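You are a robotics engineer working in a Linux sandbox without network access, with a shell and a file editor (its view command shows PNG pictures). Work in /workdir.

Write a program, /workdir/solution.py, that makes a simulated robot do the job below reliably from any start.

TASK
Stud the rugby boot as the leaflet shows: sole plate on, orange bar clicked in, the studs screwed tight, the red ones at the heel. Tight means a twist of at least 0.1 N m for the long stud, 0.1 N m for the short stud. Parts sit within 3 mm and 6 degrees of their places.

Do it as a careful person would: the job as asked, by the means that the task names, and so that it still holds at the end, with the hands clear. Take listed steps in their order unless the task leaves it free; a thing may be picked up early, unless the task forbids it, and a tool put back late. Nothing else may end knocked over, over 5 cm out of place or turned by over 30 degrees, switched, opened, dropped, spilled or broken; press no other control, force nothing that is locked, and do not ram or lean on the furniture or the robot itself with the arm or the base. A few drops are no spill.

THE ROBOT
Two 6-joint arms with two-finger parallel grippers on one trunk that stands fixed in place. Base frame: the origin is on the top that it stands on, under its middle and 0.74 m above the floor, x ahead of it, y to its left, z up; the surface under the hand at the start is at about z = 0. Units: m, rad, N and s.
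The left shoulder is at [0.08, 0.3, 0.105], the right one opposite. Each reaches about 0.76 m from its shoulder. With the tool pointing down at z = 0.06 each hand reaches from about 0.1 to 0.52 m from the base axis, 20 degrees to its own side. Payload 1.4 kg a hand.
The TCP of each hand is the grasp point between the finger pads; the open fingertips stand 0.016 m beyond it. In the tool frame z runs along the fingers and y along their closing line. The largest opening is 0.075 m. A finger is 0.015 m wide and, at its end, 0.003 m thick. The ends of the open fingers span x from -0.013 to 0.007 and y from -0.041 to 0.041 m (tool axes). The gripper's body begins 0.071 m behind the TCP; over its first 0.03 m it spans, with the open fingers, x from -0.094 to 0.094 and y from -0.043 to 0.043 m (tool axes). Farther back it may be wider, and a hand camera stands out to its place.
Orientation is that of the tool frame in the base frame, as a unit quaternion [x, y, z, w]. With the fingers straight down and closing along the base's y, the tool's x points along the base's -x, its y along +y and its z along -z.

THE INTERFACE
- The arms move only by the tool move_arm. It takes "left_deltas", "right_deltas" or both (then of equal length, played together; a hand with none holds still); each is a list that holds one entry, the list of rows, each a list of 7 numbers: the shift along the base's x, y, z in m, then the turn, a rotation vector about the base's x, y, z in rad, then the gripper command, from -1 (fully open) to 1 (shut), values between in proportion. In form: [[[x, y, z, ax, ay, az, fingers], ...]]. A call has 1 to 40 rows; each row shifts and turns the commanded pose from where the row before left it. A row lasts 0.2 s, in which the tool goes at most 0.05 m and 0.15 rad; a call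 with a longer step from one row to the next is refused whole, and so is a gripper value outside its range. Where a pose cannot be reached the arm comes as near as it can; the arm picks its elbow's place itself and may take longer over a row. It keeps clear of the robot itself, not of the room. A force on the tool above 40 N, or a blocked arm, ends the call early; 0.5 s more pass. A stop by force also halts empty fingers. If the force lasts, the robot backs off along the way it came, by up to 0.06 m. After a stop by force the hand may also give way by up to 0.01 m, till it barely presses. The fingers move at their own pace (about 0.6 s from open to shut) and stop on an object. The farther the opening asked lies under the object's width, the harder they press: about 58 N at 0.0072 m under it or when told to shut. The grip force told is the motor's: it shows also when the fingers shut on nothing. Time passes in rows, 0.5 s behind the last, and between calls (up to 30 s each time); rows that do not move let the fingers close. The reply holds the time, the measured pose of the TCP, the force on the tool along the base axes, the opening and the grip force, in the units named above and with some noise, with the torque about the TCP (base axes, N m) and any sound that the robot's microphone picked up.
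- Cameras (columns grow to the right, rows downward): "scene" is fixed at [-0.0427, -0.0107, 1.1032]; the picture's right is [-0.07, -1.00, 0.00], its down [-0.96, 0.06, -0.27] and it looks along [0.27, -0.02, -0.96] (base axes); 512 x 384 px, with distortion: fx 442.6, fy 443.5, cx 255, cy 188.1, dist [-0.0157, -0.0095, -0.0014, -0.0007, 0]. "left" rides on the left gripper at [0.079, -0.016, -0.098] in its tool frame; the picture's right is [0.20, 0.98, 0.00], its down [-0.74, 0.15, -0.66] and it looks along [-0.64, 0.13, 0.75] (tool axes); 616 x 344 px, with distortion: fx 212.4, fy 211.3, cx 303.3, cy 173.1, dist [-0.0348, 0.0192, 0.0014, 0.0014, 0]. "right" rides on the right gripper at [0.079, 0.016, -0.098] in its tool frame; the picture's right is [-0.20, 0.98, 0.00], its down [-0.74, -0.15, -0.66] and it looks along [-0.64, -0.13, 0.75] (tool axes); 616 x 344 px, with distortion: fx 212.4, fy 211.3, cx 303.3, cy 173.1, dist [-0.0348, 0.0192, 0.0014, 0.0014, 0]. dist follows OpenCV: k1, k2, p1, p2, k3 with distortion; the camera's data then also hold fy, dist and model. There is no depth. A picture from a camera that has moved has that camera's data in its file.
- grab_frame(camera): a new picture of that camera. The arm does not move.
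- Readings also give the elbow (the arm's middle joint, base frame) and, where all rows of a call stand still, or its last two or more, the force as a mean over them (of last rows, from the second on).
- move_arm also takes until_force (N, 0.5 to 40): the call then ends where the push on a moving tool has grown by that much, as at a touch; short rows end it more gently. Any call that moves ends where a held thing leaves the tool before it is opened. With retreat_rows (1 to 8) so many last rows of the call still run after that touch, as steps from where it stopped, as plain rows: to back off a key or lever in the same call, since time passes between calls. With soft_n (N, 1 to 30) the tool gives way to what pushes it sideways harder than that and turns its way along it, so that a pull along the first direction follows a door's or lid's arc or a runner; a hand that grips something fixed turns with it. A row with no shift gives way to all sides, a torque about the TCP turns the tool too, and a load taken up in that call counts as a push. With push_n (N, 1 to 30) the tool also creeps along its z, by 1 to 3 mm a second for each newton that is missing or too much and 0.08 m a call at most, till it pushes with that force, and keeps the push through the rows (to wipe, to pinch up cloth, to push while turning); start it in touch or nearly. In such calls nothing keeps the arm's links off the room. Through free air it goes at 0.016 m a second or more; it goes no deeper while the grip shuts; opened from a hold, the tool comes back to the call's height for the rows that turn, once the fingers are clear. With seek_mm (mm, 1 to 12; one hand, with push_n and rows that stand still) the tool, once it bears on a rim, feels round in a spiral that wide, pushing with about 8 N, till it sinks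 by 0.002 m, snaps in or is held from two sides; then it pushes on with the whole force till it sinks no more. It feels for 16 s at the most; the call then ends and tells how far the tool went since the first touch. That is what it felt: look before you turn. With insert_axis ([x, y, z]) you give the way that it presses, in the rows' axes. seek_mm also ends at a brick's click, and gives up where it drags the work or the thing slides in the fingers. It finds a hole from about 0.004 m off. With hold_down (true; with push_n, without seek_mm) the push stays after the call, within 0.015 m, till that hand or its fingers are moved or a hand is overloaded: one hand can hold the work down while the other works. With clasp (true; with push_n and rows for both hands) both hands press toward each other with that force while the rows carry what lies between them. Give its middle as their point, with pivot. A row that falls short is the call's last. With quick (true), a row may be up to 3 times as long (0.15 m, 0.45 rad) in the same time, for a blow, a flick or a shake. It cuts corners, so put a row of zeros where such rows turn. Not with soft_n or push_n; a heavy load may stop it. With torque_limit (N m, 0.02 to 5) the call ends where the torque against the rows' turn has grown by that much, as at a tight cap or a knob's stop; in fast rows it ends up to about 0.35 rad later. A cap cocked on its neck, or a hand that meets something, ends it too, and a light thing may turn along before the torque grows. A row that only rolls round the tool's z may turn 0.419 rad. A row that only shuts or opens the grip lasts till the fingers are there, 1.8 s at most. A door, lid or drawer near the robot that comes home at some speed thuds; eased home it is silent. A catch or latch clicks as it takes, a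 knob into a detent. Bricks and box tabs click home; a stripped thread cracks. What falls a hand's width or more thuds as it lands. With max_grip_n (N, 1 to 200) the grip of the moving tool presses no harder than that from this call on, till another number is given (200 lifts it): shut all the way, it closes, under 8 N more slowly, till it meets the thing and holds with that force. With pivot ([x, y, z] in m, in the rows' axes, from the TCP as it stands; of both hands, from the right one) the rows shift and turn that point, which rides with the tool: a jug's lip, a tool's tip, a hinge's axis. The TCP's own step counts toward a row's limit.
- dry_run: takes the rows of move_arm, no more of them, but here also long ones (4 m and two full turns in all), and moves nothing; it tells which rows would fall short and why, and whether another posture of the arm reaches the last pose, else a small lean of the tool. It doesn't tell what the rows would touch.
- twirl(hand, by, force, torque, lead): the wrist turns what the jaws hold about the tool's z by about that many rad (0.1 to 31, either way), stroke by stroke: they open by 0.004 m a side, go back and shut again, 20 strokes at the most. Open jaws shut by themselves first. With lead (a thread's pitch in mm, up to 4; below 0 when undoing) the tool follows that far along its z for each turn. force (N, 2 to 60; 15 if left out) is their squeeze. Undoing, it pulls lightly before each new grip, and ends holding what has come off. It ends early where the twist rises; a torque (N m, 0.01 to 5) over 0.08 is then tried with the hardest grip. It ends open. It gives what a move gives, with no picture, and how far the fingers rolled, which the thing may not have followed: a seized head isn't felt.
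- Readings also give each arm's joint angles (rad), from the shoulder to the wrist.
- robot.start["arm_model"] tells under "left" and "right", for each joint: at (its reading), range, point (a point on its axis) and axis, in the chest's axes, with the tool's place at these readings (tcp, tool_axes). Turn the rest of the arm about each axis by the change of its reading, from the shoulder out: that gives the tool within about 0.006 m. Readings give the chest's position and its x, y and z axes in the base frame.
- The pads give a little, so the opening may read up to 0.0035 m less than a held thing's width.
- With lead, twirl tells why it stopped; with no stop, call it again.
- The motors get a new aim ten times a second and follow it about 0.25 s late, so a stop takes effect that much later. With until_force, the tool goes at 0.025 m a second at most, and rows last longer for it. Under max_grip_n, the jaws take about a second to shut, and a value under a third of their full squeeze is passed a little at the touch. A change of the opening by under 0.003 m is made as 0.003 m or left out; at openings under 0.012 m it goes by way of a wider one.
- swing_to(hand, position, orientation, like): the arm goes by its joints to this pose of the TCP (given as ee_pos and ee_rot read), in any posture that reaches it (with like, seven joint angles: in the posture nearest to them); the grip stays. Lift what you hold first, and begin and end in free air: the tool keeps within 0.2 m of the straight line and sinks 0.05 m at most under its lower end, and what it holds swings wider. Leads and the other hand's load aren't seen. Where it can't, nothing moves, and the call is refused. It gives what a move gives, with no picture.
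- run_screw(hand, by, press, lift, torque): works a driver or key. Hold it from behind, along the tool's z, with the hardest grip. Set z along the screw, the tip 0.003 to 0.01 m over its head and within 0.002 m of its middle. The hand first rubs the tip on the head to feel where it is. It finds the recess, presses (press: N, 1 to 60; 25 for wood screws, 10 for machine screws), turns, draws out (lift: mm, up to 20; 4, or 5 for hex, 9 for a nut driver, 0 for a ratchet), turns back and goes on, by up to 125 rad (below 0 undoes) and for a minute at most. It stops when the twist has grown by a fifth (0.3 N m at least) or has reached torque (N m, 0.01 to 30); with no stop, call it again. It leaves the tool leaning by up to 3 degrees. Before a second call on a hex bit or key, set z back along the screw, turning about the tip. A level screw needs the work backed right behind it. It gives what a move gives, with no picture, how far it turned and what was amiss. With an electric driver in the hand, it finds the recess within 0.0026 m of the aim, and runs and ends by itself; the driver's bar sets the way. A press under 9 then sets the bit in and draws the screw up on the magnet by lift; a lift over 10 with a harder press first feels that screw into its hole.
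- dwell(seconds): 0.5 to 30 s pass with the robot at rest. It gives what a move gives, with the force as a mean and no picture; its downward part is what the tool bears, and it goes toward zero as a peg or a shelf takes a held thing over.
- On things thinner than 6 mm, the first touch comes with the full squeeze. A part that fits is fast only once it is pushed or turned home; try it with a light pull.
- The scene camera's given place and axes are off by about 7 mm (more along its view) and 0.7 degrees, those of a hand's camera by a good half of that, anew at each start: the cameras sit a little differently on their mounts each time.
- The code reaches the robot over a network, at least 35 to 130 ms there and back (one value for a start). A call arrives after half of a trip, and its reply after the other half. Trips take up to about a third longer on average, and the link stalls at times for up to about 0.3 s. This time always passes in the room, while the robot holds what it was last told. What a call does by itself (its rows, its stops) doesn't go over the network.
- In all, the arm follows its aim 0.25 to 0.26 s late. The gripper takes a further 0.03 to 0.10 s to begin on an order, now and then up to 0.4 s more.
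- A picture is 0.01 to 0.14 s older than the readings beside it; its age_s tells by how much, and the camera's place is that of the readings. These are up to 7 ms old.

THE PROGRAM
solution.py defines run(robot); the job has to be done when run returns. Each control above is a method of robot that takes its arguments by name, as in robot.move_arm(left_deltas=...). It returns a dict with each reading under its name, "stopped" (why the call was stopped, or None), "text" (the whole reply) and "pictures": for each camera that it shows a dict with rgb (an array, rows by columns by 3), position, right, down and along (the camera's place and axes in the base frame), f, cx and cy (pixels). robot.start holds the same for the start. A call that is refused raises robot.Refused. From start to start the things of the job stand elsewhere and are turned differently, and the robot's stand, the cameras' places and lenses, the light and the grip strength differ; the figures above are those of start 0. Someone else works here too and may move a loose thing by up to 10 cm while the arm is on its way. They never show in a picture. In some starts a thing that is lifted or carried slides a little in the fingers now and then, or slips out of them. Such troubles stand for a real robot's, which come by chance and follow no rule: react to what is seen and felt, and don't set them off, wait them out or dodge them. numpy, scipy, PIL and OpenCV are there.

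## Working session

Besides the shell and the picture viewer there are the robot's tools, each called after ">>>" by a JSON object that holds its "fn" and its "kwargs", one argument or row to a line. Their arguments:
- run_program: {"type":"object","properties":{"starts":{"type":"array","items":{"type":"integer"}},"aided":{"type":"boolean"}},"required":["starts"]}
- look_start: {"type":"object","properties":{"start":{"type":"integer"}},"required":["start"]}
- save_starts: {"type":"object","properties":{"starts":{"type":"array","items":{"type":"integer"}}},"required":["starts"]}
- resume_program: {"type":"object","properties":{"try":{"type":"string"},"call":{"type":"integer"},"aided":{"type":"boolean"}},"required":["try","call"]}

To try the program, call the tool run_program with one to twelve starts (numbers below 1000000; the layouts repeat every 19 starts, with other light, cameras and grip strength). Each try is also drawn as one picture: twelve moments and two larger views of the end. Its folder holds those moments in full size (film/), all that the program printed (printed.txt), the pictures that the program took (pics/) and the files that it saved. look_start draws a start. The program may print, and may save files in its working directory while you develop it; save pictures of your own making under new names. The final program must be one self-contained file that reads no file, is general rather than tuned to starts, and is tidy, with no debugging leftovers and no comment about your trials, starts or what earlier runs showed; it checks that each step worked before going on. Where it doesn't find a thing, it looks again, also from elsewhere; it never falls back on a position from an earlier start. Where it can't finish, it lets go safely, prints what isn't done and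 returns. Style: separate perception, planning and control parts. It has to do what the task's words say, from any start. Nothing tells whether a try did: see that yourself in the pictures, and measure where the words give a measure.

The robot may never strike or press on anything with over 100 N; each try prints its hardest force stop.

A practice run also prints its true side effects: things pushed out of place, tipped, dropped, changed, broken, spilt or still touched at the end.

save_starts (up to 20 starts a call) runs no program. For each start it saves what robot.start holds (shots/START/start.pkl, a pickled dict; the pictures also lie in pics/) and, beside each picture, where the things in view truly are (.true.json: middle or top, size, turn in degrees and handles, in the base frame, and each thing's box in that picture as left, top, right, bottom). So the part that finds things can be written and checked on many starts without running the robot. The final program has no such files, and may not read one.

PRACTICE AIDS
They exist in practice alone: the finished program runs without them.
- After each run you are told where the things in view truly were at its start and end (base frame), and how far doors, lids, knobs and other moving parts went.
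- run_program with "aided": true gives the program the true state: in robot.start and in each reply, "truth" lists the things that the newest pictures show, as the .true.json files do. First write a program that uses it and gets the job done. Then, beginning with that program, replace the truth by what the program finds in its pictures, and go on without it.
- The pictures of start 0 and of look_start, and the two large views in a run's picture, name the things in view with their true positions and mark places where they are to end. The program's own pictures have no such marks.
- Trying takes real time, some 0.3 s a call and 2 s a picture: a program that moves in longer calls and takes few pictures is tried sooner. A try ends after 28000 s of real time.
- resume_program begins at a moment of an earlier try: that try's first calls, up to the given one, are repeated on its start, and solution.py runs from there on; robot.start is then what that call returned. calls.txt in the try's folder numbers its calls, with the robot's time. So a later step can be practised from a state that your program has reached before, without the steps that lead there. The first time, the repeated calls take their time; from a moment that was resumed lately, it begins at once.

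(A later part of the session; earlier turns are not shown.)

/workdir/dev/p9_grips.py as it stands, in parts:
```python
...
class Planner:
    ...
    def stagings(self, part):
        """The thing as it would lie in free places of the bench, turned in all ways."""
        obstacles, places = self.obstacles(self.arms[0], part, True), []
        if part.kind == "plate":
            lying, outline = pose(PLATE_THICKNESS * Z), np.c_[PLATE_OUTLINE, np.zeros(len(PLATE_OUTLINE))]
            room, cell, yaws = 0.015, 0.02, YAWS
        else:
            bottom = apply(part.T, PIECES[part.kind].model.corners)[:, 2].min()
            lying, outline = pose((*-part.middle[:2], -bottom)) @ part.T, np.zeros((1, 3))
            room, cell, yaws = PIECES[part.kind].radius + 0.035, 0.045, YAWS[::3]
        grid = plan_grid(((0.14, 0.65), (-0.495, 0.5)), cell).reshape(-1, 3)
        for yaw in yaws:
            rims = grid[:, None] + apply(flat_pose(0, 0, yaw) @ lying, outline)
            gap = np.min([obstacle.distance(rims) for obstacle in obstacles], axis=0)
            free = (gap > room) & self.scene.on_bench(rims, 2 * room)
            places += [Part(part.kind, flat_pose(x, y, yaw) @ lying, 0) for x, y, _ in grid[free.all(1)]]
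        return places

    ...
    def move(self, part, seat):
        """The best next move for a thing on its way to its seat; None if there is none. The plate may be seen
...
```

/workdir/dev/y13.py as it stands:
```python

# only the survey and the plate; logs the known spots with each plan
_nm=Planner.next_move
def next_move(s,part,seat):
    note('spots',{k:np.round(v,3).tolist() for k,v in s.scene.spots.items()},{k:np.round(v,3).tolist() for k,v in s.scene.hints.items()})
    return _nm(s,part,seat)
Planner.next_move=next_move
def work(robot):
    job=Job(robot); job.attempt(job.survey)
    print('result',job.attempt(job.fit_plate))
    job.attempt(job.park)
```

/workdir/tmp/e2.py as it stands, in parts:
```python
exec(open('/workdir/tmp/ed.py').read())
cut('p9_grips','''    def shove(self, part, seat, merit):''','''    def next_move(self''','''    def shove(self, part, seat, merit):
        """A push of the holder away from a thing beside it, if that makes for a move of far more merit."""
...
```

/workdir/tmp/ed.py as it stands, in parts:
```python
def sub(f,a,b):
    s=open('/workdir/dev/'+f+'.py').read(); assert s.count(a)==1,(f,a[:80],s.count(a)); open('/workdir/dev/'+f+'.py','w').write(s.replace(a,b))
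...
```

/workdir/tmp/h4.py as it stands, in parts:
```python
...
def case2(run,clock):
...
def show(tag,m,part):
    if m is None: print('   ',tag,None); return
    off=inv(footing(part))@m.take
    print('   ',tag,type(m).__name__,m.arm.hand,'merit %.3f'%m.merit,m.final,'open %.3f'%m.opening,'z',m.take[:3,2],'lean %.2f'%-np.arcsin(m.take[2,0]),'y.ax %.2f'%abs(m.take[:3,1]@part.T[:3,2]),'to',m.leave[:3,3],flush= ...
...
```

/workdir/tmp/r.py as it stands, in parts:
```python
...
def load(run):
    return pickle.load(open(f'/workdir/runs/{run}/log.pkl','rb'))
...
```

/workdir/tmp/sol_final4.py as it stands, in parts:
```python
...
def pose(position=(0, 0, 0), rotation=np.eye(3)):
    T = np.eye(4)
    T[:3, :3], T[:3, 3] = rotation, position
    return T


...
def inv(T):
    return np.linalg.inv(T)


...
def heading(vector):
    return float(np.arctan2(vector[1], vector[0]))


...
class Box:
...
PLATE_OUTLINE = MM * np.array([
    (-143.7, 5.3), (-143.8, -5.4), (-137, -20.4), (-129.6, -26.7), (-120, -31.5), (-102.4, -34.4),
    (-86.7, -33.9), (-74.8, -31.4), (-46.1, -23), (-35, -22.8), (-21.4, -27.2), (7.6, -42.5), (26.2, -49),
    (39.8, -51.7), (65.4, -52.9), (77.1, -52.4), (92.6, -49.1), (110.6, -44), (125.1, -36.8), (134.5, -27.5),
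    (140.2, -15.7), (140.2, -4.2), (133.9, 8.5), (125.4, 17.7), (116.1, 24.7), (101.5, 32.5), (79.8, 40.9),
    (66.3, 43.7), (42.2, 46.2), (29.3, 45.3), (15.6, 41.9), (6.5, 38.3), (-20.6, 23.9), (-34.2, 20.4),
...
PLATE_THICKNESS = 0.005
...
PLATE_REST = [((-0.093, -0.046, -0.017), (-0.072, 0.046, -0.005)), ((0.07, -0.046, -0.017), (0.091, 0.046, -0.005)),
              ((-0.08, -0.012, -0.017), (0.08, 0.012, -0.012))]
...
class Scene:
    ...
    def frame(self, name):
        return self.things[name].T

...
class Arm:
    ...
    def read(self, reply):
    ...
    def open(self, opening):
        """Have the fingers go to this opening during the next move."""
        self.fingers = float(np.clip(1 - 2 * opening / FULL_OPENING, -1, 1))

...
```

```bash
cd /workdir && cat dev/p8_job.py
```

```text
# ======================================================================================
# Control: fetching things
# ======================================================================================

# Joint vectors of the left arm with the hand above everything and its camera on the table.
OVERVIEWS = np.array([(-0.5, -0.4, 1.33, 1.5, 0, 0), (-0.35, 0, 1.15, 1.5, -0.7, 1.9),
                      (0.35, -0.2, 1.3, 1.5, -0.5, 1.8), (-0.7, -0.2, 1.2, 1.5, 0.6, -1.8)])
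HOVER = 0.04
SIGHT = {"plate": 0.26, "bar": 0.17, "long": 0.17, "short": 0.17}          # from how far a thing is looked at
WIDTHS = {"plate": (0.011, 0.052), "bar": (0.011, 0.062), "long": (0.013, 0.031), "short": (0.013, 0.027)}
NAMES = {"plate": "sole plate", "bar": "orange bar", "long": "red stud", "short": "grey stud"}


class Carried(NamedTuple):
    """A thing in hand: as it lay, the move that took it, and its pose in the tool frame."""
    part: Part
    move: Move
    held: np.ndarray


class Anchored(Trouble):
    """A stud that seemed loose has dropped into a hole, and the thread holds it."""

    def __init__(self, point, flats):
        super().__init__("a stud is caught in the wrong hole")
        self.point, self.flats = point, flats


def note(*a):
    pass


class Handler:
    """Looks for things, picks them up and lays them down, one arm at a time."""

    def __init__(self, robot):
        self.arms = [Arm(robot, hand) for hand in HANDS]
        self.scene = Scene(robot, self.arms)
        self.planner = Planner(self.scene)
        self.carried, self.turn = None, 0
        self.slips = dict.fromkeys(NAMES, 0)          # in how many more searches the boot is looked at first

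    def rest(self, arm):
        if not arm.resting:
            arm.travel(arm.rest, self.planner.obstacles(arm))

    def park(self):
        for arm in self.arms:
            self.rest(arm)

    def go(self, arm, goal, part=None):
        """Take an arm to a joint vector, with the other arm out of its way."""
        self.rest(next(other for other in self.arms if other is not arm))
        arm.travel(goal, self.planner.obstacles(arm, part))

    def hover(self, arm, T, height=HOVER, part=None):
        self.go(arm, arm.motors(shifted(T, height * Z)), part)

    def look(self, arm):
        view = self.scene.look(arm)
        self.scene.refresh(view, empty=not len(arm.load))
        return view

    def go_look(self, point, distance, arms=None, **how):
        """A picture of a point by the arm that gets it most easily; None if neither can."""
        options = [(arm, *self.planner.viewpoint(arm, point, distance, **how)) for arm in arms or self.arms]
        arm, goal, cost = min(options, key=lambda option: option[2])
        if not np.isfinite(cost):
            return None
        arm.open(FULL_OPENING)
        self.go(arm, goal)
        return self.look(arm)

    def overview(self):
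        """Pictures of the whole table, each time from somewhat different places. The arms begin and end at rest."""
        views, phase = [self.scene.look()], np.sin(2.4 * self.turn)
        sway = np.array([0.15 * phase, 0, 0, -0.07 * abs(phase), 0, 0])
        self.turn += 1
        for arm in self.arms:
            arm.open(FULL_OPENING)
            for q in OVERVIEWS + sway:
                arm.drive(paced(arm.chain, [arm.q, q * MIRROR[arm.hand]], 0.04), rest=2)
                views.append(self.scene.look(arm))
            arm.drive(paced(arm.chain, [arm.q, arm.rest], 0.04))
        return views

    def survey(self):
        """Find the large things, and look at the boot from all sides."""
        for arm in self.arms:
            if not arm.resting:
                lifted = np.minimum(arm.q, [9, -0.25, 9, 9, 9, 9])
                arm.drive(paced(arm.chain, [arm.q, lifted, arm.rest], 0.035))
        for _ in range(3):
            self.scene.take_in(self.overview())
            if len(self.scene.things) == len(KINDS):
                break
        if "boot" not in self.scene.things:
            raise Trouble("the boot is not in sight")
        for arm in self.arms[::-1]:
            for side in (-1.2, 0.8):
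                self.go_look(self.scene.frame("boot")[:3, 3], 0.24, [arm], side=side * MIRROR[arm.hand][0], slant=0.8)

    def survey_again(self):
        self.park()
        self.scene.take_in_again(self.overview())

    def strays(self, kind, clearness):
        """Places on the boot at which a thing shows; for a small one, toe, heel and middle are looked at in turn."""
        for x in (0,) if kind == "plate" else (0.07, -0.085, 0):
            view = self.go_look(apply(self.scene.frame("boot"), x * X), SIGHT[kind], side=2.4 * self.turn, slant=0.3)
            if view and kind != "plate":
                yield from self.scene.strays(view, kind, clearness)
            elif view and self.scene.plate_on_boot(view):
                yield from self.scene.places(kind)

    def nooks(self, kind):
        """Places round the boot's foot, hidden from afar, at which a small part shows."""
        for y, x in itertools.product((0.08, -0.08), (0.08, -0.08)) if kind in PIECES else ():
            point = apply(self.scene.frame("boot"), np.array([x, y, -0.134]))
            view = self.go_look(point, 0.22, slant=0.2)
            yield from self.scene.spots_near(view, kind, point)[:2] if view else ()

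    def leads(self, kind):
        """Places at which to look for a thing: on the boot if it slipped there, those known, those that new
        overviews show, and then on and round the boot."""
        if self.slips[kind]:
            self.slips[kind] -= 1
            yield from self.strays(kind, CLEAR)
            self.slips[kind] = 0
        yield from self.scene.places(kind)
        for search in (self.nooks(kind), self.strays(kind, FAINT)):
            note("overview", kind)
            self.survey_again()
            yield from self.scene.places(kind) + self.scene.hints.get(kind, [])
            yield from search

    def find(self, kind):
        """Look closely at the likeliest places of a thing till it is seen."""
        for point in self.leads(kind):
            view = self.go_look(point, SIGHT[kind])
            part = view and self.scene.inspect(view, kind, point)
            if not part or kind in PIECES:
                self.scene.forget(kind, point)
            if part:
                self.scene.remember(kind, part.middle)
                return part
            note("not there", kind, point)
        raise Trouble(f"no {NAMES[kind]} is in sight")

    def approach(self, part, move):
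        """Hover over a thing and look again. Returns it as it is now, and whether the move still suits it."""
        move.arm.open(move.opening)
        self.hover(move.arm, move.take, part=part)
        seen = self.scene.inspect(self.look(move.arm), part.kind, part.middle, part)
        if seen is None:
            note("gone", part)
            return self.find(part.kind), False
        seen = facing_like(seen, part)
        change = untwist(inv(footing(part)) @ footing(seen))
        move.take = footing(seen) @ inv(footing(part)) @ move.take
        return seen, norm(change[:3]) < 0.008 and norm(change[3:]) < 0.2 and norm(seen.T[:3, 2] - part.T[:3, 2]) < 0.3

    def close_on(self, part, move):
        """Bring the fingers down round a thing and shut them. Returns its pose in the tool frame."""
        arm, T = move.arm, part.T
        arm.line(shifted(move.take, 0.009 * Z))
        arm.settle(move.take, [PINCH], 0.008, 0.0012, 3)
        low = part.kind in STUD_LENGTH and footing(part)[2, 3] < part.ground + 2 * TIP_HEIGHT
        if low and (part.on_end or move.take[2, 0] > 0.2):
            arm.line(shifted(move.take, -0.004 * Z), 0.004, touching=True)
            floor = lowest(arm.tool) - (footing(part)[2, 3] - TIP_HEIGHT)
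            T = shifted(T, np.clip(floor, -0.004, 0.004) * Z)
            note("floor", floor)
        else:
            arm.line(move.take, 0.004)
            arm.settle(move.take, [PINCH], 0, 0.002, 2)
        if part.kind == "plate":
            arm.sink(shifted(move.take, -0.001 * Z))
        note("at part", part, apply(arm.tool, PINCH) - apply(move.take, PINCH))
        arm.grip(0, STUD_GRIP if part.kind in STUD_LENGTH else FULL_GRIP)
        note("gripped", arm.opening)
        return centred(inv(arm.tool) @ T, part.kind)

    def pick(self, part, move):
        """Grip a thing and lift it. A stud sits firmer by its flats, so an upright one is not taken by its corners."""
        arm, held = move.arm, self.close_on(part, move)
        if part.kind in STUD_LENGTH and part.on_end and move.final and arm.opening > ON_CORNERS:
            arm.grip(move.opening)
            move.take = self.planner.next_faces(part, move)
            held = self.close_on(part, move)
        if not WIDTHS[part.kind][0] < arm.opening < WIDTHS[part.kind][1]:
            self.let_go(arm, move.opening)
            raise Trouble(f"the fingers missed the {NAMES[part.kind]}")
        if part.kind in STUD_LENGTH and part.ground > ALOFT and arm.anchored():
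            stud = Anchored(part.middle, arm.facing())
            self.let_go(arm, move.opening)
            raise stud
        self.scene.forget(part.kind, part.middle)
        arm.load, self.carried = load_balls(part.kind, held), Carried(part, move, held)
        arm.rise(HOVER, 0.008)

    def let_go(self, arm, opening):
        arm.load, self.carried = (), None
        arm.grip(opening)
        arm.rise(HOVER, 0.01)

    def put_down(self, T):
        """Lay what is carried down with the tool in pose T."""
        part, move, held = self.carried
        arm = move.arm
        self.hover(arm, T)
        arm.line(shifted(T, 0.006 * Z))
        arm.line(shifted(T, -0.002 * Z), 0.003, touching=True)
        part = Part(part.kind, arm.tool @ held, 0.0)
        if part.kind == "plate":
            self.scene.place_plate(part.T)
        self.scene.remember(part.kind, part.middle)
        self.let_go(arm, move.opening)
        self.look(arm)

    def shove(self, move):
        """Push the holder aside, unless it is no longer where it was."""
        arm, before = move.arm, self.scene.frame("holder")
        arm.open(move.opening)
        self.hover(arm, move.take)
        self.look(arm)
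        if norm(apply(self.scene.frame("holder") @ inv(before), move.take[:3, 3]) - move.take[:3, 3]) < 0.006:
            arm.line(move.take, 0.005)
            self.planner.shoved = True
            arm.line(move.leave, 0.004, touching=True)
            arm.line(shifted(move.leave, 0.3 * (move.take - move.leave)[:3, 3]), 0.004)
            arm.rise(HOVER, 0.01)
        self.survey_again()

    def fetch(self, part, seat):
        """Get a thing in hand with a grip that can put it in its seat, a pose that `seat()` tells."""
        kind = part.kind
        for _ in range(8):
            move = self.planner.next_move(part, seat())
            note("plan", part, move)
            try:
                if move is None:
                    raise Trouble(f"there is no way to grip the {NAMES[kind]}")
                if isinstance(move, Shove):
                    self.shove(move)
                    part = self.find(kind)
                    continue
                if kind == "plate" and move.final and not self.scene.covered():
                    self.hover(move.arm, move.leave)
                    self.look(move.arm)
                part, suits = self.approach(part, move)
                if not suits:
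                    continue
                self.pick(part, move)
            except Trouble:
                self.planner.failed += [move] if move else []
                self.scene.remember(kind, part.middle, first=False)
                raise
            if move.final:
                return move
            self.put_down(move.leave)
            part = self.find(kind)
        raise Trouble(f"the {NAMES[kind]} could not be taken")

    def present(self, insist=False):
        """Hold what is carried over its seat and look at both. Returns its pose in the tool frame; if it isn't seen
        clearly, the last one known will do unless told to `insist`."""
        part, move, held = self.carried
        arm = move.arm
        self.hover(arm, move.leave, HOVER + 0.01)
        if part.kind == "plate":
            seen = self.scene.plate_in_hand(self.scene.look(arm), held)
        else:
            first = self.look(arm)
            arm.line(shifted(move.leave, 0.03 * Z))
            seen = self.scene.part_in_hand([first, self.look(arm)], part.kind, held)
        note("in hand", part.kind, held, held if seen is None and not insist else seen, arm.tool)
        if seen is not None:
            self.carried = Carried(part, move, seen)
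        elif insist:
            raise Trouble(f"the {NAMES[part.kind]} does not sit right in the fingers")
        return self.carried.held

    def recover(self):
        """After trouble: put what is in hand back where it was, or else let go of it low down, and get clear."""
        self.turn += 1
        move = self.carried and self.carried.move
        if move and not len(move.arm.load):
            self.slips[self.carried.part.kind] += 3 * self.scene.over_boot(move.arm.tool[:3, 3])
        elif move:
            try:
                move.arm.rise(0.02)
                self.put_down(move.take)
            except Trouble:
                move.arm.lower(max(apply(move.arm.tool, PINCH)[2] - 0.02, 0.001), step=0.01, until_force=10)
        self.carried = None
        for arm in self.arms:
            if not arm.resting:
                self.let_go(arm, max(arm.opening + 0.012, STROKE_OPENING))
                self.rest(arm)


# ======================================================================================
# Control: the job
# ======================================================================================

BAR_SEAT = pose(SLOT - PLATE_THICKNESS * Z)
STUDS = ("long", "long", "short", "short", "short", "short")          # for HOLES, from heel to toe
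TWIST = 0.2          # N m, at which a stud counts as tight
IDLE_TWIST = 0.12          # N m, which the wrist's friction shows in a stroke
MOST_TAPS, MOST_STROKES = 14, 130


class Job(Handler):
    """The leaflet's steps. Each raises Trouble unless its result is seen, heard or felt."""

    def __init__(self, robot):
        super().__init__(robot)
        self.plate_sure, self.screwing = False, None

    def set_in(self, arm, T, spots):
        """Lower the plate over the inserts, where it is in tool pose T, and wiggle it if it catches on them."""
        def height():
            return (apply(arm.tool, spots) - apply(T, spots))[:, 2]

        arm.line(shifted(T, (PLATE_THICKNESS + 0.004) * Z), 0.008)
        arm.settle(T, spots, PLATE_THICKNESS + 0.003, 0.0005, 6)
        note("hover", arm.landing(T, spots)[0].mean(0))
        arm.lower(height().mean() + 0.003, step=0.002)
        note("lowered", (apply(arm.tool, spots) - apply(T, spots)).mean(0), height())
        for size in (0.002, 0.003, 0.004, 0.005):
            if height().max() < 0.45 * PLATE_THICKNESS:
                break
            level, middle = shifted(T, height().mean() * Z), apply(T, spots).mean(0)
            sway = [turned(shifted(level, size * direction(angle)), 3 * size * np.sin(1.5 * angle) * Z, middle)
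                    for angle in np.arange(12) * np.pi / 3]
            arm.follow(np.array(sway + [level]), push=-1.5 * Z)
            note("wiggled", (apply(arm.tool, spots) - apply(T, spots)).mean(0), height())

    def fit_plate(self):
        """A plate that lies on the boot already may have been knocked, so it is judged afresh."""
        if self.scene.covered():
            self.scene.place_plate(self.scene.frame("plate"))
            self.slips["plate"] = 1
        part = self.find("plate")
        if not self.scene.plate_seated():
            move = self.fetch(part, lambda: self.scene.frame("boot"))
            arm, held = move.arm, self.present(insist=True)
            self.set_in(arm, self.scene.frame("boot") @ inv(held), apply(held, HOLES[[0, 1, 4, 5]]))
            self.scene.place_plate(arm.tool @ held)
            self.let_go(arm, move.opening)
            if not (self.scene.plate_on_boot(self.scene.look(arm)) and self.scene.plate_seated()):
                raise Trouble("the sole plate has not dropped over the inserts")
        self.plate_sure = True

    def tuck_in(self, arm, seat, held):
        """Dip one corner of the bar into the slot, slide it into the slot's corner, and lay the bar down.
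        Returns whether the slot's side stopped it."""
        seat = facing_like(Part("bar", seat, 0), Part("bar", arm.tool @ held, 0)).T
        end = np.sign(held[0, 0])

        def tool(side, inward, height, pitch, roll):
            """The tool's pose with the bar's corner so many mm inside and above the slot's, and the bar tilted."""
            corner, R = MM * np.array([30 * end, 7 * side, 0]), rot(end * pitch * Y) @ rot(-side * roll * X)
            shift = MM * np.array([-end * inward[0], -side * inward[1], height])
            return seat @ at(corner + shift, R, corner) @ inv(held)

        side = max((-1, 1), key=lambda side: arm.chain.slack(arm.motors(tool(side, (5, 2), 8, 0.18, 0.12))))
        corner, dipped = apply(held, MM * np.array([30 * end, 7 * side, 0])), tool(side, (5, 2), 5, 0.18, 0.12)
        along, across = end * seat[:3, 0], side * seat[:3, 1]
        arm.line(shifted(dipped, 0.006 * Z), 0.008)
        arm.settle(dipped, [corner], 0.005, 0.0007, 4)
        arm.lower((apply(arm.tool, corner) - apply(dipped, corner))[2] + 0.003, corner)
        last = dipped
        for shape, step, push in ((((4, -0.5), 2, 0.18, 0.12), 0.002, across), (((3, -0.5), 1, 0.18, 0), 0.004, across),
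                                  (((-1, 0), 1, 0.18, 0), 0.004, 1.5 * along), (((-1, 0), 1, 0, 0), 0.004, along)):
            T = tool(side, *shape)
            arm.follow(between(last, T, step, corner), push=push - 1.5 * Z, spot=corner)
            last = T
            if (apply(arm.tool, corner) - apply(T, corner)) @ across > 0.0045:
                return False
        return True

    def fit_bar(self):
        """The bar may knock the plate off its seat, so after a miss the plate is seen to first."""
        def seat():
            return self.scene.frame("plate") @ BAR_SEAT

        if not any(arm.snapped for arm in self.arms):
            if not self.plate_sure:
                self.fit_plate()
            move = self.fetch(self.find("bar"), seat)
            held, self.plate_sure = self.present(), False
            if self.tuck_in(move.arm, seat(), held) or move.arm.snapped:
                move.arm.press(apply(held, 0.002 * Z), 36)
            if not move.arm.snapped:
                raise Trouble("the orange bar has not clicked in")
            self.let_go(move.arm, move.opening)
        self.scene.fitted("bar", seat())
        note("bar done")

    def tap_in(self, arm, T, tip, doubt):
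        """Tap with a stud's shank round its place in tool pose T, first beside it for the height.
        Returns whether it has sunk, or been twitched in the fingers, as by the mouth of its hole."""
        search, levels, skids, width = HoleSearch(yaw_of(T), doubt), [], [0 * Z], arm.opening
        offset, gap = 0.0045 * direction(yaw_of(T) + np.pi / 2), 0.006
        arm.line(shifted(T, offset + gap * Z), 0.008, tip)
        for _ in range(MOST_TAPS):
            target = shifted(T, offset - np.mean(skids, axis=0) + (np.median(levels[:3]) if levels else -0.001) * Z)
            arm.settle(target, [tip], gap, 0.0005 if levels else 0.001, 2)
            aim = arm.landing(target, [tip])[0][0] + apply(target, tip) - apply(T, tip)
            arm.lower((apply(arm.tool, tip) - apply(target, tip))[2] + 0.004, tip)
            spot = apply(arm.tool, tip) - apply(T, tip)
            note("tap", offset[:2], aim[:2], spot, arm.q - arm.aim)
            if arm.opening < width - 0.001 or (levels and spot[2] < np.median(levels[-5:]) - 0.001):
                return True
            levels.append(spot[2])
            skids.append(0.5 * (spot - aim) * (1, 1, 0))
            for place, surely in ((spot, 0.8), ((spot + aim) / 2, 0.6), (offset, 0.3)):
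                search.missed(place, surely)
            offset, gap = search.likeliest(), 0.003
            arm.lower(-gap, tip)
        return False

    def catch_thread(self, arm, T, tip):
        """Turn a stud that is in its hole a little way, and try with a light pull whether its thread holds."""
        point = apply(arm.tool, tip)
        start = at(point, T[:3, :3], tip)
        arm.follow(np.array([turned(start, -angle * Z, point) for angle in np.linspace(0, CATCH, 18)]), push=-2.5 * Z)
        note("turned", apply(arm.tool, tip) - point)
        return arm.anchored()

    def start_stud(self, kind, hole):
        """Set a stud in its hole so that it holds."""
        def seat():
            return self.scene.frame("plate") @ pose(hole)

        move = self.fetch(self.find(kind), seat)
        arm, shaken = move.arm, False
        for doubt in (0.002, 0.004, 0.006):
            held = self.present(insist=shaken)
            tip = apply(held, -SHANK * Z)
            T = at(seat()[:3, 3], tool_axes(yaw_of(move.leave), np.arctan2(-held[0, 2], -held[2, 2])), tip)
            shaken = self.tap_in(arm, T, tip, doubt)
            if shaken and self.catch_thread(arm, T, tip):
                break
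            arm.rise(0.015)
        else:
            raise Trouble("the stud's thread does not catch")
        self.screwing = Screwing(kind, hole, arm.facing())
        self.let_go(arm, move.opening)
        note("started")

    def stroke(self, arm, stud, turn, last):
        """Grip a stud and turn it as far as the yaw `last`. Returns whether it is tight."""
        first = yaw_of(arm.tool)
        stopped = arm.follow(turn(last, 0.14 if stud.height > 0.001 else 0.07), touching=True, grip=0,
                             torque_limit=TWIST, max_grip_n=STUD_GRIP)
        note("stroke", int(round(stud.turned / STROKE)), apply(arm.tool, PINCH) - apply(turn(yaw_of(arm.tool), 1)[-1], PINCH), arm.opening, wrap(yaw_of(arm.tool) - last), bool(stopped))
        if arm.opening < WIDTHS[stud.kind][0]:
            stud.misses += 1
            raise Trouble("the fingers missed the stud")
        tight = stopped or arm.twist > IDLE_TWIST + 0.7 * TWIST
        if tight:
            stopped = arm.follow(turn(yaw_of(arm.tool) - 0.2, 0.03), touching=True, torque_limit=TWIST)
            tight = stopped or arm.twist > IDLE_TWIST + 1.2 * TWIST
            note("tight", bool(tight), wrap(first - yaw_of(arm.tool)))
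        stud.flats, stud.turned = arm.facing(), stud.turned + wrap(first - yaw_of(arm.tool))
        return bool(tight)

    def screw_down(self, stud):
        """Turn a stud stroke by stroke till it bears a twist without giving; three times over, if that comes early."""
        centre = apply(self.scene.frame("plate"), stud.hole)
        arm, yaw, lean, _ = max(((arm, *self.planner.stroke(arm, centre)) for arm in self.arms),
                                key=lambda plan: min(plan[3], 1.2) + 0.3 * (norm(plan[0].q - plan[0].rest) > 0.2))

        def turn(last, step):
            first = yaw_of(arm.tool)
            angles = first + np.linspace(0, wrap(last - first), int(abs(wrap(last - first)) / step) + 2)[1:]
            return np.array([stud.tool(centre, angle, lean) for angle in angles])

        arm.open(STROKE_OPENING)
        self.hover(arm, stud.tool(centre, stud.facing(yaw), lean))
        self.look(arm)
        centre = apply(self.scene.frame("plate"), stud.hole)
        ready = stud.tool(centre, stud.facing(yaw), lean)
        arm.line(shifted(ready, 0.006 * Z), 0.006)
        arm.line(ready, 0.003)
        friction, patience, stalls = arm.friction, 1, 0
        for _ in range(MOST_STROKES):
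            miss = apply(arm.tool, PINCH) - apply(stud.tool(centre, yaw_of(arm.tool), lean), PINCH)
            note("ready", int(round(stud.turned / STROKE)), miss)
            if norm(miss / (0.003, 0.003, 0.0017)) > patience:
                arm.follow(turn(yaw - STROKE, 0.14), touching=True)
                patience += 0.2
            else:
                tight = self.stroke(arm, stud, turn, yaw - STROKE)
                patience, stalls = 1, (stalls + 1) * tight
                if stalls > (0 if stud.height < 0.001 else 2):
                    break
            arm.follow(turn(stud.facing(yaw), 0.14), grip=STROKE_OPENING)
        else:
            raise Trouble("the stud does not get tight")
        arm.friction, arm.offset = friction, np.zeros(6)
        self.scene.fitted(stud.kind, self.scene.frame("plate") @ pose(stud.hole))
        self.let_go(arm, STROKE_OPENING)

    def fit_stud(self, kind, hole):
        """A stud that the fingers keep missing before they have turned it much has left its hole."""
        if self.screwing and self.screwing.misses > 1 and self.screwing.turned < 2 * STROKE:
            self.screwing, self.slips[kind] = None, 3
        try:
            if self.screwing is None:
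                self.start_stud(kind, hole)
        except Anchored as stud:
            if norm((stud.point - apply(self.scene.frame("plate"), hole))[:2]) > 0.02:
                raise
            self.screwing = Screwing(kind, hole, stud.flats)
        self.screw_down(self.screwing)
        self.screwing = None

    def attempt(self, step, tries=10):
        """Do a step, and after trouble of any kind do it again. Returns the last trouble if it stays undone."""
        for _ in range(tries):
            try:
                return step()
            except Exception as trouble:
                last = trouble
                note("trouble", str(trouble) if isinstance(trouble, Trouble) else "BUG " + traceback.format_exc()[-400:])
                    self.recover()
        return last


def run(robot):
    job = Job(robot)
    steps = [("find the boot", job.survey), ("put the sole plate on", job.fit_plate),
             ("click the orange bar in", job.fit_bar)]
    steps += [(f"screw a {NAMES[kind]} tight in hole {k + 1}", functools.partial(job.fit_stud, kind, hole))
              for k, (kind, hole) in enumerate(zip(STUDS, HOLES))]
    for k, (_, step) in enumerate(steps):
        trouble = job.attempt(step)
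        if trouble:
            print(f"Stopped: {trouble}. Not done:", "; ".join(name for name, _ in steps[k:]))
            break
    else:
        print("The boot is studded.")
    job.attempt(job.park)
```

```bash
cd /workdir && cp dev/p9_grips.py tmp/p9_grips_final4.py && python - <<'E'
exec(open('/workdir/tmp/ed.py').read())
sub('p9_grips','''            lying, outline = pose(PLATE_THICKNESS * Z), np.c_[PLATE_OUTLINE, np.zeros(len(PLATE_OUTLINE))]
''','''            rim, spine = np.c_[PLATE_OUTLINE, np.zeros(len(PLATE_OUTLINE))], np.outer(np.linspace(-0.11, 0.11, 8), X)
            lying, outline = pose(PLATE_THICKNESS * Z), np.r_[rim, spine]
''')
E
./mk dev/y13.py
cat > tmp/h5.py <<'E'
import sys,glob,time; sys.path.insert(0,'/workdir/tmp')
from h4 import *
for run in sys.argv[1:]:
    L=pickle.load(open(f'/workdir/runs/{run}/log.pkl','rb'))
    e=[e for k,e in L if k=='note' and e['tag']=='plan' and e['a'][0]['kind']=='plate'][0]
    job,part=case2(run,e['clock'])
    sp=[x for k,x in L if k=='note' and x['tag']=='spots']
    if sp:
        for k,v in sp[0]['a'][0].items(): job.scene.spots[k]=[np.array(p) for p in v]
    else:
        for t in L[0][1].get('truth',[]):
            if t['name']=='torsion bar': job.scene.spots['bar']=[np.array(t['centre'])]
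    t0=time.time(); m=job.planner.move(part,job.scene.frame('boot'))
    old=e['a'][1]
    print(run,'old',old['hand'],'%.3f'%old['merit'],old['final'],old['leave'][:3,3] if 'leave' in old else '')
    show('new',m,part); print('    plate at',(m.leave@inv(m.take)@part.T)[:3,3],'%.1fs'%(time.time()-t0))
E
python tmp/h5.py 068_start7 068_start235 068_start26 068_start12 068_start240; ls runs | tail -120 | tr '\n' ' '
```

```text
068_start7 old left 0.272 False [0.331 0.439 0.018]
    new Move left merit 0.289 False open 0.025 z [ 0.251 -0.068 -0.966] lean 0.26 y.ax 0.00 to [0.468 0.452 0.018]
    plate at [0.44  0.485 0.005] 10.5s
068_start235 old left 0.270 False [0.306 0.453 0.018]
    new Move left merit 0.289 False open 0.025 z [ 0.252 -0.067 -0.966] lean 0.26 y.ax 0.00 to [0.466 0.452 0.018]
    plate at [0.5   0.425 0.005] 10.0s
068_start26 old left 0.273 False [0.331 0.439 0.018]
    new Move left merit 0.290 False open 0.025 z [ 0.249 -0.067 -0.966] lean 0.26 y.ax 0.00 to [0.468 0.452 0.018]
    plate at [0.44  0.485 0.005] 10.6s
068_start12 old left 0.276 False [0.238 0.159 0.017]
    new Move left merit 0.290 False open 0.025 z [-0.002  0.    -1.   ] lean -0.00 y.ax 0.00 to [0.233 0.263 0.017]
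    plate at [0.22  0.225 0.005] 30.7s
068_start240 old left 0.276 False [0.215 0.165 0.017]
    new Move left merit 0.289 False open 0.025 z [-0.002  0.002 -1.   ] lean -0.00 y.ax 0.00 to [0.233 0.263 0.017]
    plate at [0.22  0.225 0.005] 29.9s
051_start204 051_start205 051_start208 052_start209 052_start210 052_start211 052_start212 052_start213 052_start214 052_start215 052_start216 052_start217 052_start218 052_start219 052_start220 053_start213 054_start213 055_start213 056_start213 057_start213 058_start116 058_start119 058_start122 058_start126 058_start129 058_start130 058_start194 058_start213 059_start221 059_start222 059_start223 059_start224 059_start225 059_start226 059_start227 059_start228 059_start229 059_start230 059_start231 059_start232 060_start226 061_start214 061_start218 061_start220 061_start221 061_start223 061_start224 061_start226 061_start227 061_start229 061_start230 061_start231 061_start232 062_start214 062_start218 062_start220 062_start221 062_start223 062_start224 062_start226 062_start227 062_start229 062_start230 062_start231 062_start232 063_start209 063_start210 063_start212 063_start213 063_start214 063_start215 063_start216 063_start217 063_start219 063_start222 063_start225 063_start226 064_start5 065_start16 065_start214 065_start215 065_start225 065_start24 065_start25 065_start35 065_start43 065_start44 065_start5 065_start6 065_start62 066_start17 066_start214 066_start226 066_start24 066_start36 066_start43 066_start5 066_start55 066_start62 066_start63 066_start81 066_start82 067_start233 067_start234 067_start235 067_start236 067_start237 067_start238 067_start239 067_start240 067_start241 067_start242 067_start243 067_start244 068_start12 068_start235 068_start240 068_start26 068_start31 068_start7 
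```

```bash
cd /workdir && cat dev/p7_scene.py; cat dev/dbg.py
```

```text
# ======================================================================================
# Perception: the scene
# ======================================================================================

WIDE = np.array([0.02] * 3 + [0.08] * 3)
NARROW = np.array([0.004] * 3 + [0.02] * 3)
ALOFT = 0.1          # what lies higher lies on the boot
CLEAR, FAINT = 0.15, 0.1          # how a loose part may show on the plate


def box_corners(box):
    return apply(box.T, box.half * [(x, y, z) for x in (-1, 1) for y in (-1, 1) for z in (-1, 1)])


class Scene:
    """What is known of the room, from the hands' pictures."""

    def __init__(self, robot, arms):
        self.robot, self.arms, self.overhead = robot, arms, FixedCamera(robot.start["pictures"]["scene"])
        self.map = Map([arm.calibration for arm in arms] + [self.overhead])
        self.things, self.in_sight = {}, set()
        self.spots, self.hints = ({kind: [] for kind in PIECES} for _ in range(2))
        self.fixtures = {"robot": [MAST, *FOOT, *CLAMPS], "rest": [], "board": [], "fittings": []}

    def frame(self, name):
        return self.things[name].T

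    def covered(self):
        """Whether the plate lies on the boot."""
        return "plate" in self.things and self.frame("plate")[2, 3] > ALOFT

    def furniture(self):
        """Boxes round the large things, by name."""
        boxes = dict(self.fixtures)
        for name, thing in self.things.items():
            boxes[name] = [Box(thing.T, low, high) for low, high in BULK.get(name, ())]
        return boxes

    def look(self, arm=None):
        """A picture of an arm's camera, or of the scene camera, with the robot in it marked as unseen."""
        if arm is None:
            view = View(self.robot.grab_frame(camera="scene")["pictures"]["scene"], self.overhead)
        else:
            view = arm.look()
            if view.opening > FULL_OPENING - 0.001:
                self.see_fingers(view)
            view = view.past_hand()
        for other in self.arms:
            if other is not arm:
                shape = other.shape()
                view.hide_balls(shape.balls(other.q[None])[0], shape.radii + 0.01)
        return view

    def see_fingers(self, view):
        edges, M = finger_edges(FULL_OPENING), inv(view.calibration.lens())
        known = sum(s.thing is None and s.calibration is view.calibration for s in self.map.sightings)
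        shifts = [(0, 0)] if known > 1 else [(x, y) for x in (-0.004, 0, 0.004) for y in (-0.004, 0, 0.004)]
        fits = [track(view, edges, shifted(M, (x, y, 0)), [0.005] * 3 + [0.012] * 3, (7, 4, 2, 1.5)) for x, y in shifts]
        fit = max(fits, key=lambda fit: fit.matched)
        if fit.share > 0.7 and known < 5:
            self.map.add(view, fit)
            self.map.adjust(1)

    def unobstructed(self, view, name):
        """The view without what hides a thing, or the table."""
        if name == "boot" or (name == "plate" and self.covered()):
            hiding = ("fittings",)
        elif name == "table":
            hiding = ("boot", "leaflet", "plate", *self.fixtures)
        else:
            hiding = {"boot", "leaflet"} - {name}
        boxes, to_camera = self.furniture(), inv(view.camera)
        return view.without([apply(to_camera, box_corners(box)) for key in hiding for box in boxes.get(key, ())])

    def follow(self, view, name, spread=NARROW):
        """Fit a known thing near its place; a good fit goes into the map. None if too little of it is in sight."""
        M, enough = inv(view.camera) @ self.frame(name), KINDS[name].enough
        fit = track(self.unobstructed(view, name), KINDS[name].model, M, spread)
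        if fit.share < 0.6 or fit.matched < enough:
            return False if fit.share < 0.45 and fit.seen > enough else None
        self.map.add(view, fit, self.things[name])
        return True

    def refresh(self, view, empty=True):
        """Take in a picture. It calibrates the arm, and shows where loose things are now."""
        self.in_sight = set()
        for name in ("plate", "holder") if self.covered() else ("boot", "plate", "holder"):
            seen = self.follow(view, name) if name in self.things else None
            if seen or (seen is False and empty and name != "boot" and self.discover([view], name, moved=True)):
                self.in_sight.add(name)
        self.map.adjust()

    def loosen(self, name):
        """From now on a thing that may have been touched counts as a new one."""
        if name in self.things:
            old = self.things[name]
            self.things[name] = Thing(name, old.T, KINDS[name].spread, old.rough)

    def discover(self, views, name, moved=False):
        """Search whole pictures for a thing. It counts as a new one unless it is about where it was."""
        kind, seen = KINDS[name], [self.unobstructed(view, name) for view in views]
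        best, most = None, 1.3 * kind.enough
        for guess in search(seen, kind, 3):
            fits = [(view, track(view, kind.model, inv(view.camera) @ guess, WIDE, (8, 5, 3, 2, 1.5))) for view in seen]
            fits = [(view, fit) for view, fit in fits if fit.share > 0.7 and fit.matched > 0.5 * kind.enough
                    and kind.stands(view.camera @ fit.M)]
            if sum(fit.matched for _, fit in fits) > most:
                best, most = fits, sum(fit.matched for _, fit in fits)
        if best is None:
            return False
        view, fit = max(best, key=lambda pair: pair[1].matched)
        T, known = view.camera @ fit.M, self.things.get(name)
        if known is None or norm(known.T[:3, 3] - T[:3, 3]) > (0.004 if moved else 0.08):
            place = T @ inv(kind.rest)
            rest = flat_pose(*place[:2, 3], heading(place[:, 0])) @ kind.rest
            self.things[name] = Thing(name, rest, kind.spread, kind.rough)
            if moved and name == "plate":
                self.place_plate(T)
        for view, fit in best:
            if self.frame(name)[:3, 0] @ T[:3, 0] < 0:
                fit = track(view, kind.model, fit.M @ pose(rotation=rot(np.pi * Z)), NARROW)
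            self.map.add(view, fit, self.things[name])
        return True

    def take_in(self, views):
        """Find the large things in the first pictures of the room."""
        missed = []
        for view in views:
            for name in ("boot", "plate", "holder"):
                if (name in self.things and self.follow(view, name)) or self.discover([view], name):
                    self.map.adjust()
                else:
                    missed.append((view, name))
        for name in KINDS:
            if name not in self.things and self.discover(views, name):
                self.map.adjust()
        for view, name in missed:
            if name in self.things:
                self.follow(view, name)
        self.map.adjust()
        if "plate" in self.things:
            self.fixtures["rest"] = [Box(self.frame("plate"), *ends) for ends in PLATE_REST]
        if "boot" in self.things:
            self.fixtures["board"] = [Box(self.frame("boot"), *BACKBOARD)]
            self.chart(views)

    def take_in_again(self, views):
        """Find the loose things afresh."""
        for name in ("plate", "holder"):
            if not (name in self.things and any([self.follow(view, name) for view in views])):
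                self.discover(views, name, moved=True)
        self.map.adjust()
        self.chart(views)

    def in_holder(self, points):
        if "holder" not in self.things:
            return np.zeros(points.shape[:-1], bool)
        return (abs(apply(inv(self.frame("holder")), points)[..., :2]) < HOLDER_HALF).all(-1)

    def with_holder_shifted(self, shift):
        """The scene as it would be with the holder, and what stands in it, shifted."""
        scene = copy.copy(self)
        scene.things = {**self.things, "holder": Thing("holder", shifted(self.frame("holder"), shift), ())}
        scene.spots = {kind: [spot + shift * self.in_holder(spot) for spot in own] for kind, own in self.spots.items()}
        return scene

    def ground(self, points):
        """The height of the table or the holder under points."""
        return HOLDER_TOP * self.in_holder(points)

    def on_bench(self, points, margin=0.0):
        return (abs(apply(inv(self.frame("boot")), points)[..., :2]) < BENCH_HALF - margin).all(-1)

    def over_boot(self, point):
        return (abs(apply(inv(self.frame("boot")), point)[:2]) < (0.22, 0.14)).all()

    def spots_in(self, views, area=WORK_AREA):
        points = plan_grid(area)
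        points[..., 2] = self.ground(points) + 0.012
        return find_spots([self.unobstructed(view, "table") for view in views], points)

    def chart(self, views):
        """Note from an overview where small parts clearly are, and where they might be."""
        sighted = {sighting.calibration for sighting in self.map.sightings}
        for kind, spots in self.spots_in([view for view in views if view.calibration in sighted]).items():
            spots = [(point, clear) for point, clear in spots if self.on_bench(point) and point[0] > 0]
            self.spots[kind] = [point for point, clear in spots if clear > 0.2]
            self.hints[kind] = [point for point, clear in spots if clear <= 0.2][:4]

    def plate_on_boot(self, view):
        """Look for the plate on the boot, where it may lie askew, and take it in. Returns whether it is there."""
        kind, M = KINDS["plate"], inv(view.camera) @ self.frame("boot")
        steps = (0, -1, 1, -2, 2)
        guesses = [flat_pose(0.015 * i, 0.015 * j, 0.1 * k) for i in steps for j in steps for k in steps]
        fits = [track(view, kind.model, M @ guess, WIDE, (8, 5, 3, 2, 1.5)) for guess in guesses]
        fit = max(fits, key=lambda fit: fit.matched)
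        there = fit.share > 0.7 and fit.matched > kind.enough
        if there:
            self.place_plate(view.camera @ fit.M)
        self.refresh(view)
        return there

    def plate_seated(self):
        """Whether the last picture showed the plate down over all the inserts."""
        if "plate" not in self.in_sight:
            return False
        off = apply(inv(self.frame("boot")) @ self.frame("plate"), HOLES) - HOLES
        note("plate off", off.mean(0), off[:, 2], True)
        return off[:, 2].max() < 0.0018 and norm(off).max() < 0.004

    def strays(self, view, kind, clearness):
        """The point, if any, where a small part shows this clearly on the fitted plate."""
        T = self.frame("plate")
        taken = [apply(inv(T), box.T[:3, 3]) * (1, 1, 0) for box in self.fixtures["fittings"]]
        point, clear = blemish(self.unobstructed(view, "plate"), T, kind, taken)
        note("stray", point, clear)
        return [point] if clear > clearness else []

    def spots_near(self, view, kind, point):
        """The points on the table round this one where a small part shows, the clearest first."""
        return [spot for spot, _ in self.spots_in([view], point[:2, None] + (-0.12, 0.12))[kind]]

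    def places(self, kind):
        """Points where things of a kind are thought to be, the first to be taken first."""
        if kind == "plate":
            return [self.frame(kind)[:3, 3]] if kind in self.things else []
        return list(self.spots[kind])

    def forget(self, kind, point):
        """A thing is not in this place, or no longer."""
        if kind == "plate":
            self.things.pop(kind, None)
        else:
            apart = PIECES[kind].radius + 0.004
            self.spots[kind] = [spot for spot in self.spots[kind] if norm((spot - point)[:2]) > apart]
            self.loosen("holder")

    def remember(self, kind, point, first=True):
        """A small part is in this place on the table; it is to be taken first, or last."""
        if kind in PIECES and point[2] < ALOFT:
            self.forget(kind, point)
            self.spots[kind].insert(0 if first else len(self.spots[kind]), point)

    def inspect(self, view, kind, point, earlier=None):
        """The thing of this kind near a point, or None. An earlier sight of it helps to tell how it lies,
        and how far off it is when the camera is low."""
        if kind == "plate":
            T = self.frame(kind)
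            ground = apply(T, GRIP_POINTS[kind] * (1, 1, 0))[2] - PLATE_THICKNESS
            return Part(kind, T, ground) if kind in self.in_sight else None
        piece = PIECES[kind]
        if point[2] > ALOFT:          # edges tell little on the plate; a grip for a lying part also takes a standing one
            return earlier or next((locate(view, kind, spot, self.frame("plate")[2, 3], piece.rests()[:2], 0.004)
                                    for spot in self.strays(view, kind, FAINT)), None)
        if earlier is None:
            point = next((spot for spot in self.spots_near(view, kind, point) if norm((spot - point)[:2]) < 0.02), point)
        rests = piece.rests() + ([] if kind == "bar" else [(pose(), 0 if self.in_holder(point) else 99)])
        evidence = earlier.evidence if earlier else 0
        part = locate(view, kind, point, float(self.ground(point)), rests, piece.reach, evidence)
        if earlier is None:
            return part if part.score > piece.enough else None
        sight = part.middle - view.camera[:3, 3]
        ahead, trust = direction(heading(sight)), 1 / (1 + (0.5 * norm(sight[:2]) / sight[2]) ** 2)
        part.T = shifted(part.T, (1 - trust) * ((earlier.middle - part.middle) @ ahead) * ahead)
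        return part if part.score > 0.65 * piece.enough else None

    def plate_in_hand(self, view, held):
        """The plate's pose in the tool frame, from the one it had when gripped; None if it isn't seen."""
        to_lens, pivot = inv(view.calibration.lens()), apply(held, GRIP_POINTS["plate"])
        guesses = [turned(held @ pose(x * X), pitch * Y, pivot)
                   for x in (0, -0.008, 0.008) for pitch in np.arange(-5, 6) * 0.06]
        spread = (0.004, 0.002, 0.003, 0.03, 0.06, 0.05)
        fits = [track(view, KINDS["plate"].model, to_lens @ guess, spread, (8, 5, 3, 2, 1.5)) for guess in guesses]
        fit = max(fits, key=lambda fit: fit.matched)
        return inv(to_lens) @ fit.M if fit.share > 0.55 else None

    def part_in_hand(self, views, kind, held):
        """A small part's pose in the tool frame, or None. Unlike what lies behind, it stays put in the pictures."""
        piece, views, to_lens = PIECES[kind], [view.bare() for view in views], inv(views[0].calibration.lens())
        view, middle = views[-1], apply(held, piece.middle)
        model = Placed(piece.model, flat_pose(0, 0, np.pi / 6 * (kind != "bar" and view.opening > ON_CORNERS)))
        pitches = np.arange(-12, 13) * (0.04 if kind in STUD_LENGTH else 0.004)
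        slides = np.repeat(np.arange(-20, 21) * 0.7, 3)
        poses = [to_lens @ turned(held, pitch * Y, middle) for pitch in pitches]
        shifts = np.c_[0.2 * np.sign(to_lens[0, 0]) * slides + np.resize([-1, 0, 1], len(slides)), -slides]
        scores = scan(views, model, poses, shifts) - piece.enough * (0.6 * abs(pitches)[:, None] + 0.015 * abs(slides))
        k, j = np.unravel_index(scores.argmax(), scores.shape)
        centre = apply(to_lens, middle)
        ray = view.rays(view.project(centre) + shifts[j])[0]
        guess = shifted(poses[k], ray * norm(centre) / norm(ray) - centre)
        fit = track(view, model, guess, (0.0005, 0.0005, 0.0005, 0.01, 0.03, 0.02), (1.5, 1.5))
        return inv(to_lens) @ fit.M if scores[k, j] > 0.35 * piece.enough else None

    def place_plate(self, T):
        self.things["plate"] = Thing("plate", T, (0.01, 0.01, 0.005, 0.05, 0.05, 0.1))

    def fitted(self, kind, T):
        corners = PIECES[kind].model.corners
        self.fixtures["fittings"].append(Box(T, corners.min(0).clip((-1, -1, 0)), corners.max(0)))

import pickle,time,traceback
work=run
np.set_printoptions(precision=4, suppress=True, linewidth=170)
LOG=[]; TRUTH={}
_look=Arm.look; _read=Arm.read; _play=Arm.play
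class Spy:
    def __init__(s,r): s.r=r; s.start=r.start; s.Refused=r.Refused; s.truth=[]; s.clock=0; s.tag=''
    def __getattr__(s,n):
        def f(**k):
            r=getattr(s.r,n)(**k); s.last=r; s.clock=r.get('clock',s.clock)
            if r.get('truth'): s.truth=r['truth']
            if n=='grab_frame':
                s.pic=r['pictures'][k['camera']]
                if k['camera']=='scene':
                    p=dict(s.pic); p['rgb']=cv2.imencode('.png',p['rgb'])[1]; LOG.append(('view',dict(hand=None,pic=p,truth=s.truth,clock=s.clock,tag=s.tag)))
            return r
        return f
def look(arm):
    v=_look(arm); p=dict(arm.robot.pic); p['rgb']=cv2.imencode('.png',p['rgb'])[1]
    LOG.append(('view',dict(hand=arm.hand,pic=p,q=arm.q,lag=arm.lag,opening=arm.opening,truth=arm.robot.truth,clock=arm.robot.clock,tag=arm.robot.tag,values=arm.calibration.values))); return v
def play(arm,aims,*a,**k):
    q0=arm.q; x=None
    try: r=_play(arm,aims,*a,**k)
    except Trouble as e: x=e; r=str(e)
    LOG.append(('play',dict(hand=arm.hand,q0=q0,aims=np.array(aims),aim=arm.aim,q=arm.q,stopped=r,k=k,text=' '.join(l for l in arm.robot.last['text'].split('\n') if 'heard' in l or 'reach' in l or 'stopped' in l),clock=arm.robot.clock,tag=arm.robot.tag,friction=arm.friction.copy(),offset=arm.offset.copy(),tool=arm.tool,opening=arm.opening,force=arm.robot.last[arm.hand+'_wrist_force'],torque=arm.robot.last[arm.hand+'_wrist_torque'],truth=arm.robot.truth)))
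    if x: raise x
    return r
Arm.look=look; Arm.play=play
def brief(x):
    if isinstance(x,Part): return dict(kind=x.kind,T=x.T,ground=x.ground,score=x.score,middle=x.middle)
    if isinstance(x,Move): return dict(hand=x.arm.hand,take=x.take,leave=x.leave,merit=x.merit,final=x.final,opening=x.opening)
    return x
def note(tag,*a): SPY.tag=tag; LOG.append(('note',dict(tag=tag,a=[brief(x) for x in a],clock=SPY.clock,truth=SPY.truth,tools={x.hand:x.tool for x in JOB[0].arms},things={k:t.T for k,t in JOB[0].scene.things.items()})))
JOB=[]; _init=Job.__init__
def init(s,r): _init(s,r); JOB.append(s)
Job.__init__=init
def run(robot):
    global SPY
    SPY=robot=Spy(robot); LOG.append(('start',{**robot.start,'pictures':{k:{**p,'rgb':None} for k,p in robot.start['pictures'].items()}}))
    try: work(robot)
    except Exception: t=traceback.format_exc().split('\n'); print(t[-2],'|',[l.split(', in ')[-1]+':'+l.split(',')[1][6:] for l in t if l.startswith('  File')][2:])
    finally: pickle.dump(LOG,open('log.pkl','wb'))
```

```bash
cd /workdir && cat > tmp/h5.py <<'E'
import sys,glob,time; sys.path.insert(0,'/workdir/tmp')
from h4 import *
def runs():
    if sys.argv[1:]: return sys.argv[1:]
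    seen={}
    for f in sorted(glob.glob('/workdir/runs/0[56]*_start*/log.pkl'))[::-1]:
        run=f.split('/')[-2]; lay=int(run.split('start')[1])%19
        if lay in seen: continue
        L=pickle.load(open(f,'rb'))
        es=[e for k,e in L if k=='note' and e['tag']=='plan' and e['a'][0]['kind']=='plate' and 'things' in e]
        if es and L[0][0]=='start': seen[lay]=run
    return [seen[k] for k in sorted(seen)]
for run in runs():
    L=pickle.load(open(f'/workdir/runs/{run}/log.pkl','rb'))
    e=[e for k,e in L if k=='note' and e['tag']=='plan' and e['a'][0]['kind']=='plate'][0]
    old=e['a'][1]; lay=int(run.split('start')[1])%19
    if old['final']: print(lay,run,'direct %.2f'%old['merit'],flush=True); continue
    job,part=case2(run,e['clock'])
    job.scene.fixtures["rest"] = [Box(job.scene.frame("plate"), *ends) for ends in PLATE_REST]
    sp=[x for k,x in L if k=='note' and x['tag']=='spots']
    if sp:
        for k,v in sp[0]['a'][0].items(): job.scene.spots[k]=[np.array(p) for p in v]
    else:
        for k,x in L:
          for t in (x.get('truth') or []) if k!='start' and x['clock']<e['clock'] else []:
            if t['name']=='torsion bar': job.scene.spots['bar']=[np.array(t['centre'])]
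    t0=time.time(); m=job.planner.move(part,job.scene.frame('boot'))
    print(lay,run,'old',old['hand'],'%.3f'%old['merit'],(old['leave']@inv(old['take'])@part.T)[:3,3],'bar',job.scene.spots['bar'])
    show('new',m,part); P=m.leave@inv(m.take)@part.T; print('    plate at',P[:3,3],'yaw %.0f'%np.degrees(heading(P[:,0])),'%.1fs'%(time.time()-t0),flush=True)
E
timeout 570 python tmp/h5.py
```

```text
0 063_start209 direct 1.43
1 063_start210 old left 0.266 [0.14  0.105 0.005] bar [array([0.206, 0.14 , 0.007])]
    new Move left merit 0.254 False open 0.025 z [ 0.082 -0.023 -0.996] lean 0.08 y.ax 0.00 to [0.132 0.085 0.018]
    plate at [0.14  0.045 0.005] yaw -60 15.1s
2 062_start230 old right 0.139 [ 0.62  -0.155  0.005] bar [array([0.491, 0.121, 0.007])]
    new Move right merit 0.141 False open 0.057 z [ 0.661 -0.247 -0.709] lean 0.78 y.ax 0.00 to [ 0.541 -0.203  0.016]
    plate at [ 0.6   -0.155  0.005] yaw -110 5.6s
3 063_start212 direct 1.45
4 063_start213 direct 0.86
5 063_start214 direct 1.49
6 063_start215 direct 1.43
7 068_start7 old left 0.272 [0.36  0.405 0.005] bar [array([0.373, 0.37 , 0.012])]
    new Move left merit 0.266 False open 0.025 z [ 0.409 -0.111 -0.906] lean 0.44 y.ax 0.00 to [0.303 0.367 0.018]
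    plate at [0.28  0.405 0.005] yaw 100 7.8s
8 063_start217 direct 1.46
9 062_start218 direct 1.48
10 063_start219 direct 1.43
11 062_start220 direct 1.34
12 068_start31 old left 0.276 [0.18  0.145 0.005] bar [array([0.295, 0.002, 0.012])]
    new Move left merit 0.276 False open 0.025 z [-0.001 -0.    -1.   ] lean -0.00 y.ax 0.00 to [0.238 0.159 0.017]
    plate at [0.2   0.145 0.005] yaw -140 19.7s
13 063_start222 direct 1.43
14 062_start223 direct 1.25
15 062_start224 direct 1.25
16 063_start225 direct 1.43
17 063_start226 old left 0.296 [0.32  0.325 0.005] bar [array([0.076, 0.125, 0.007])]
    new Move left merit 0.293 False open 0.025 z [ 0.083  0.023 -0.996] lean 0.09 y.ax 0.00 to [0.259 0.311 0.018]
    plate at [0.3   0.305 0.005] yaw 10 16.3s
18 062_start227 direct 1.34
```

```bash
cd /workdir && ./mk dev/y13.py
```

```text
(no output)
```

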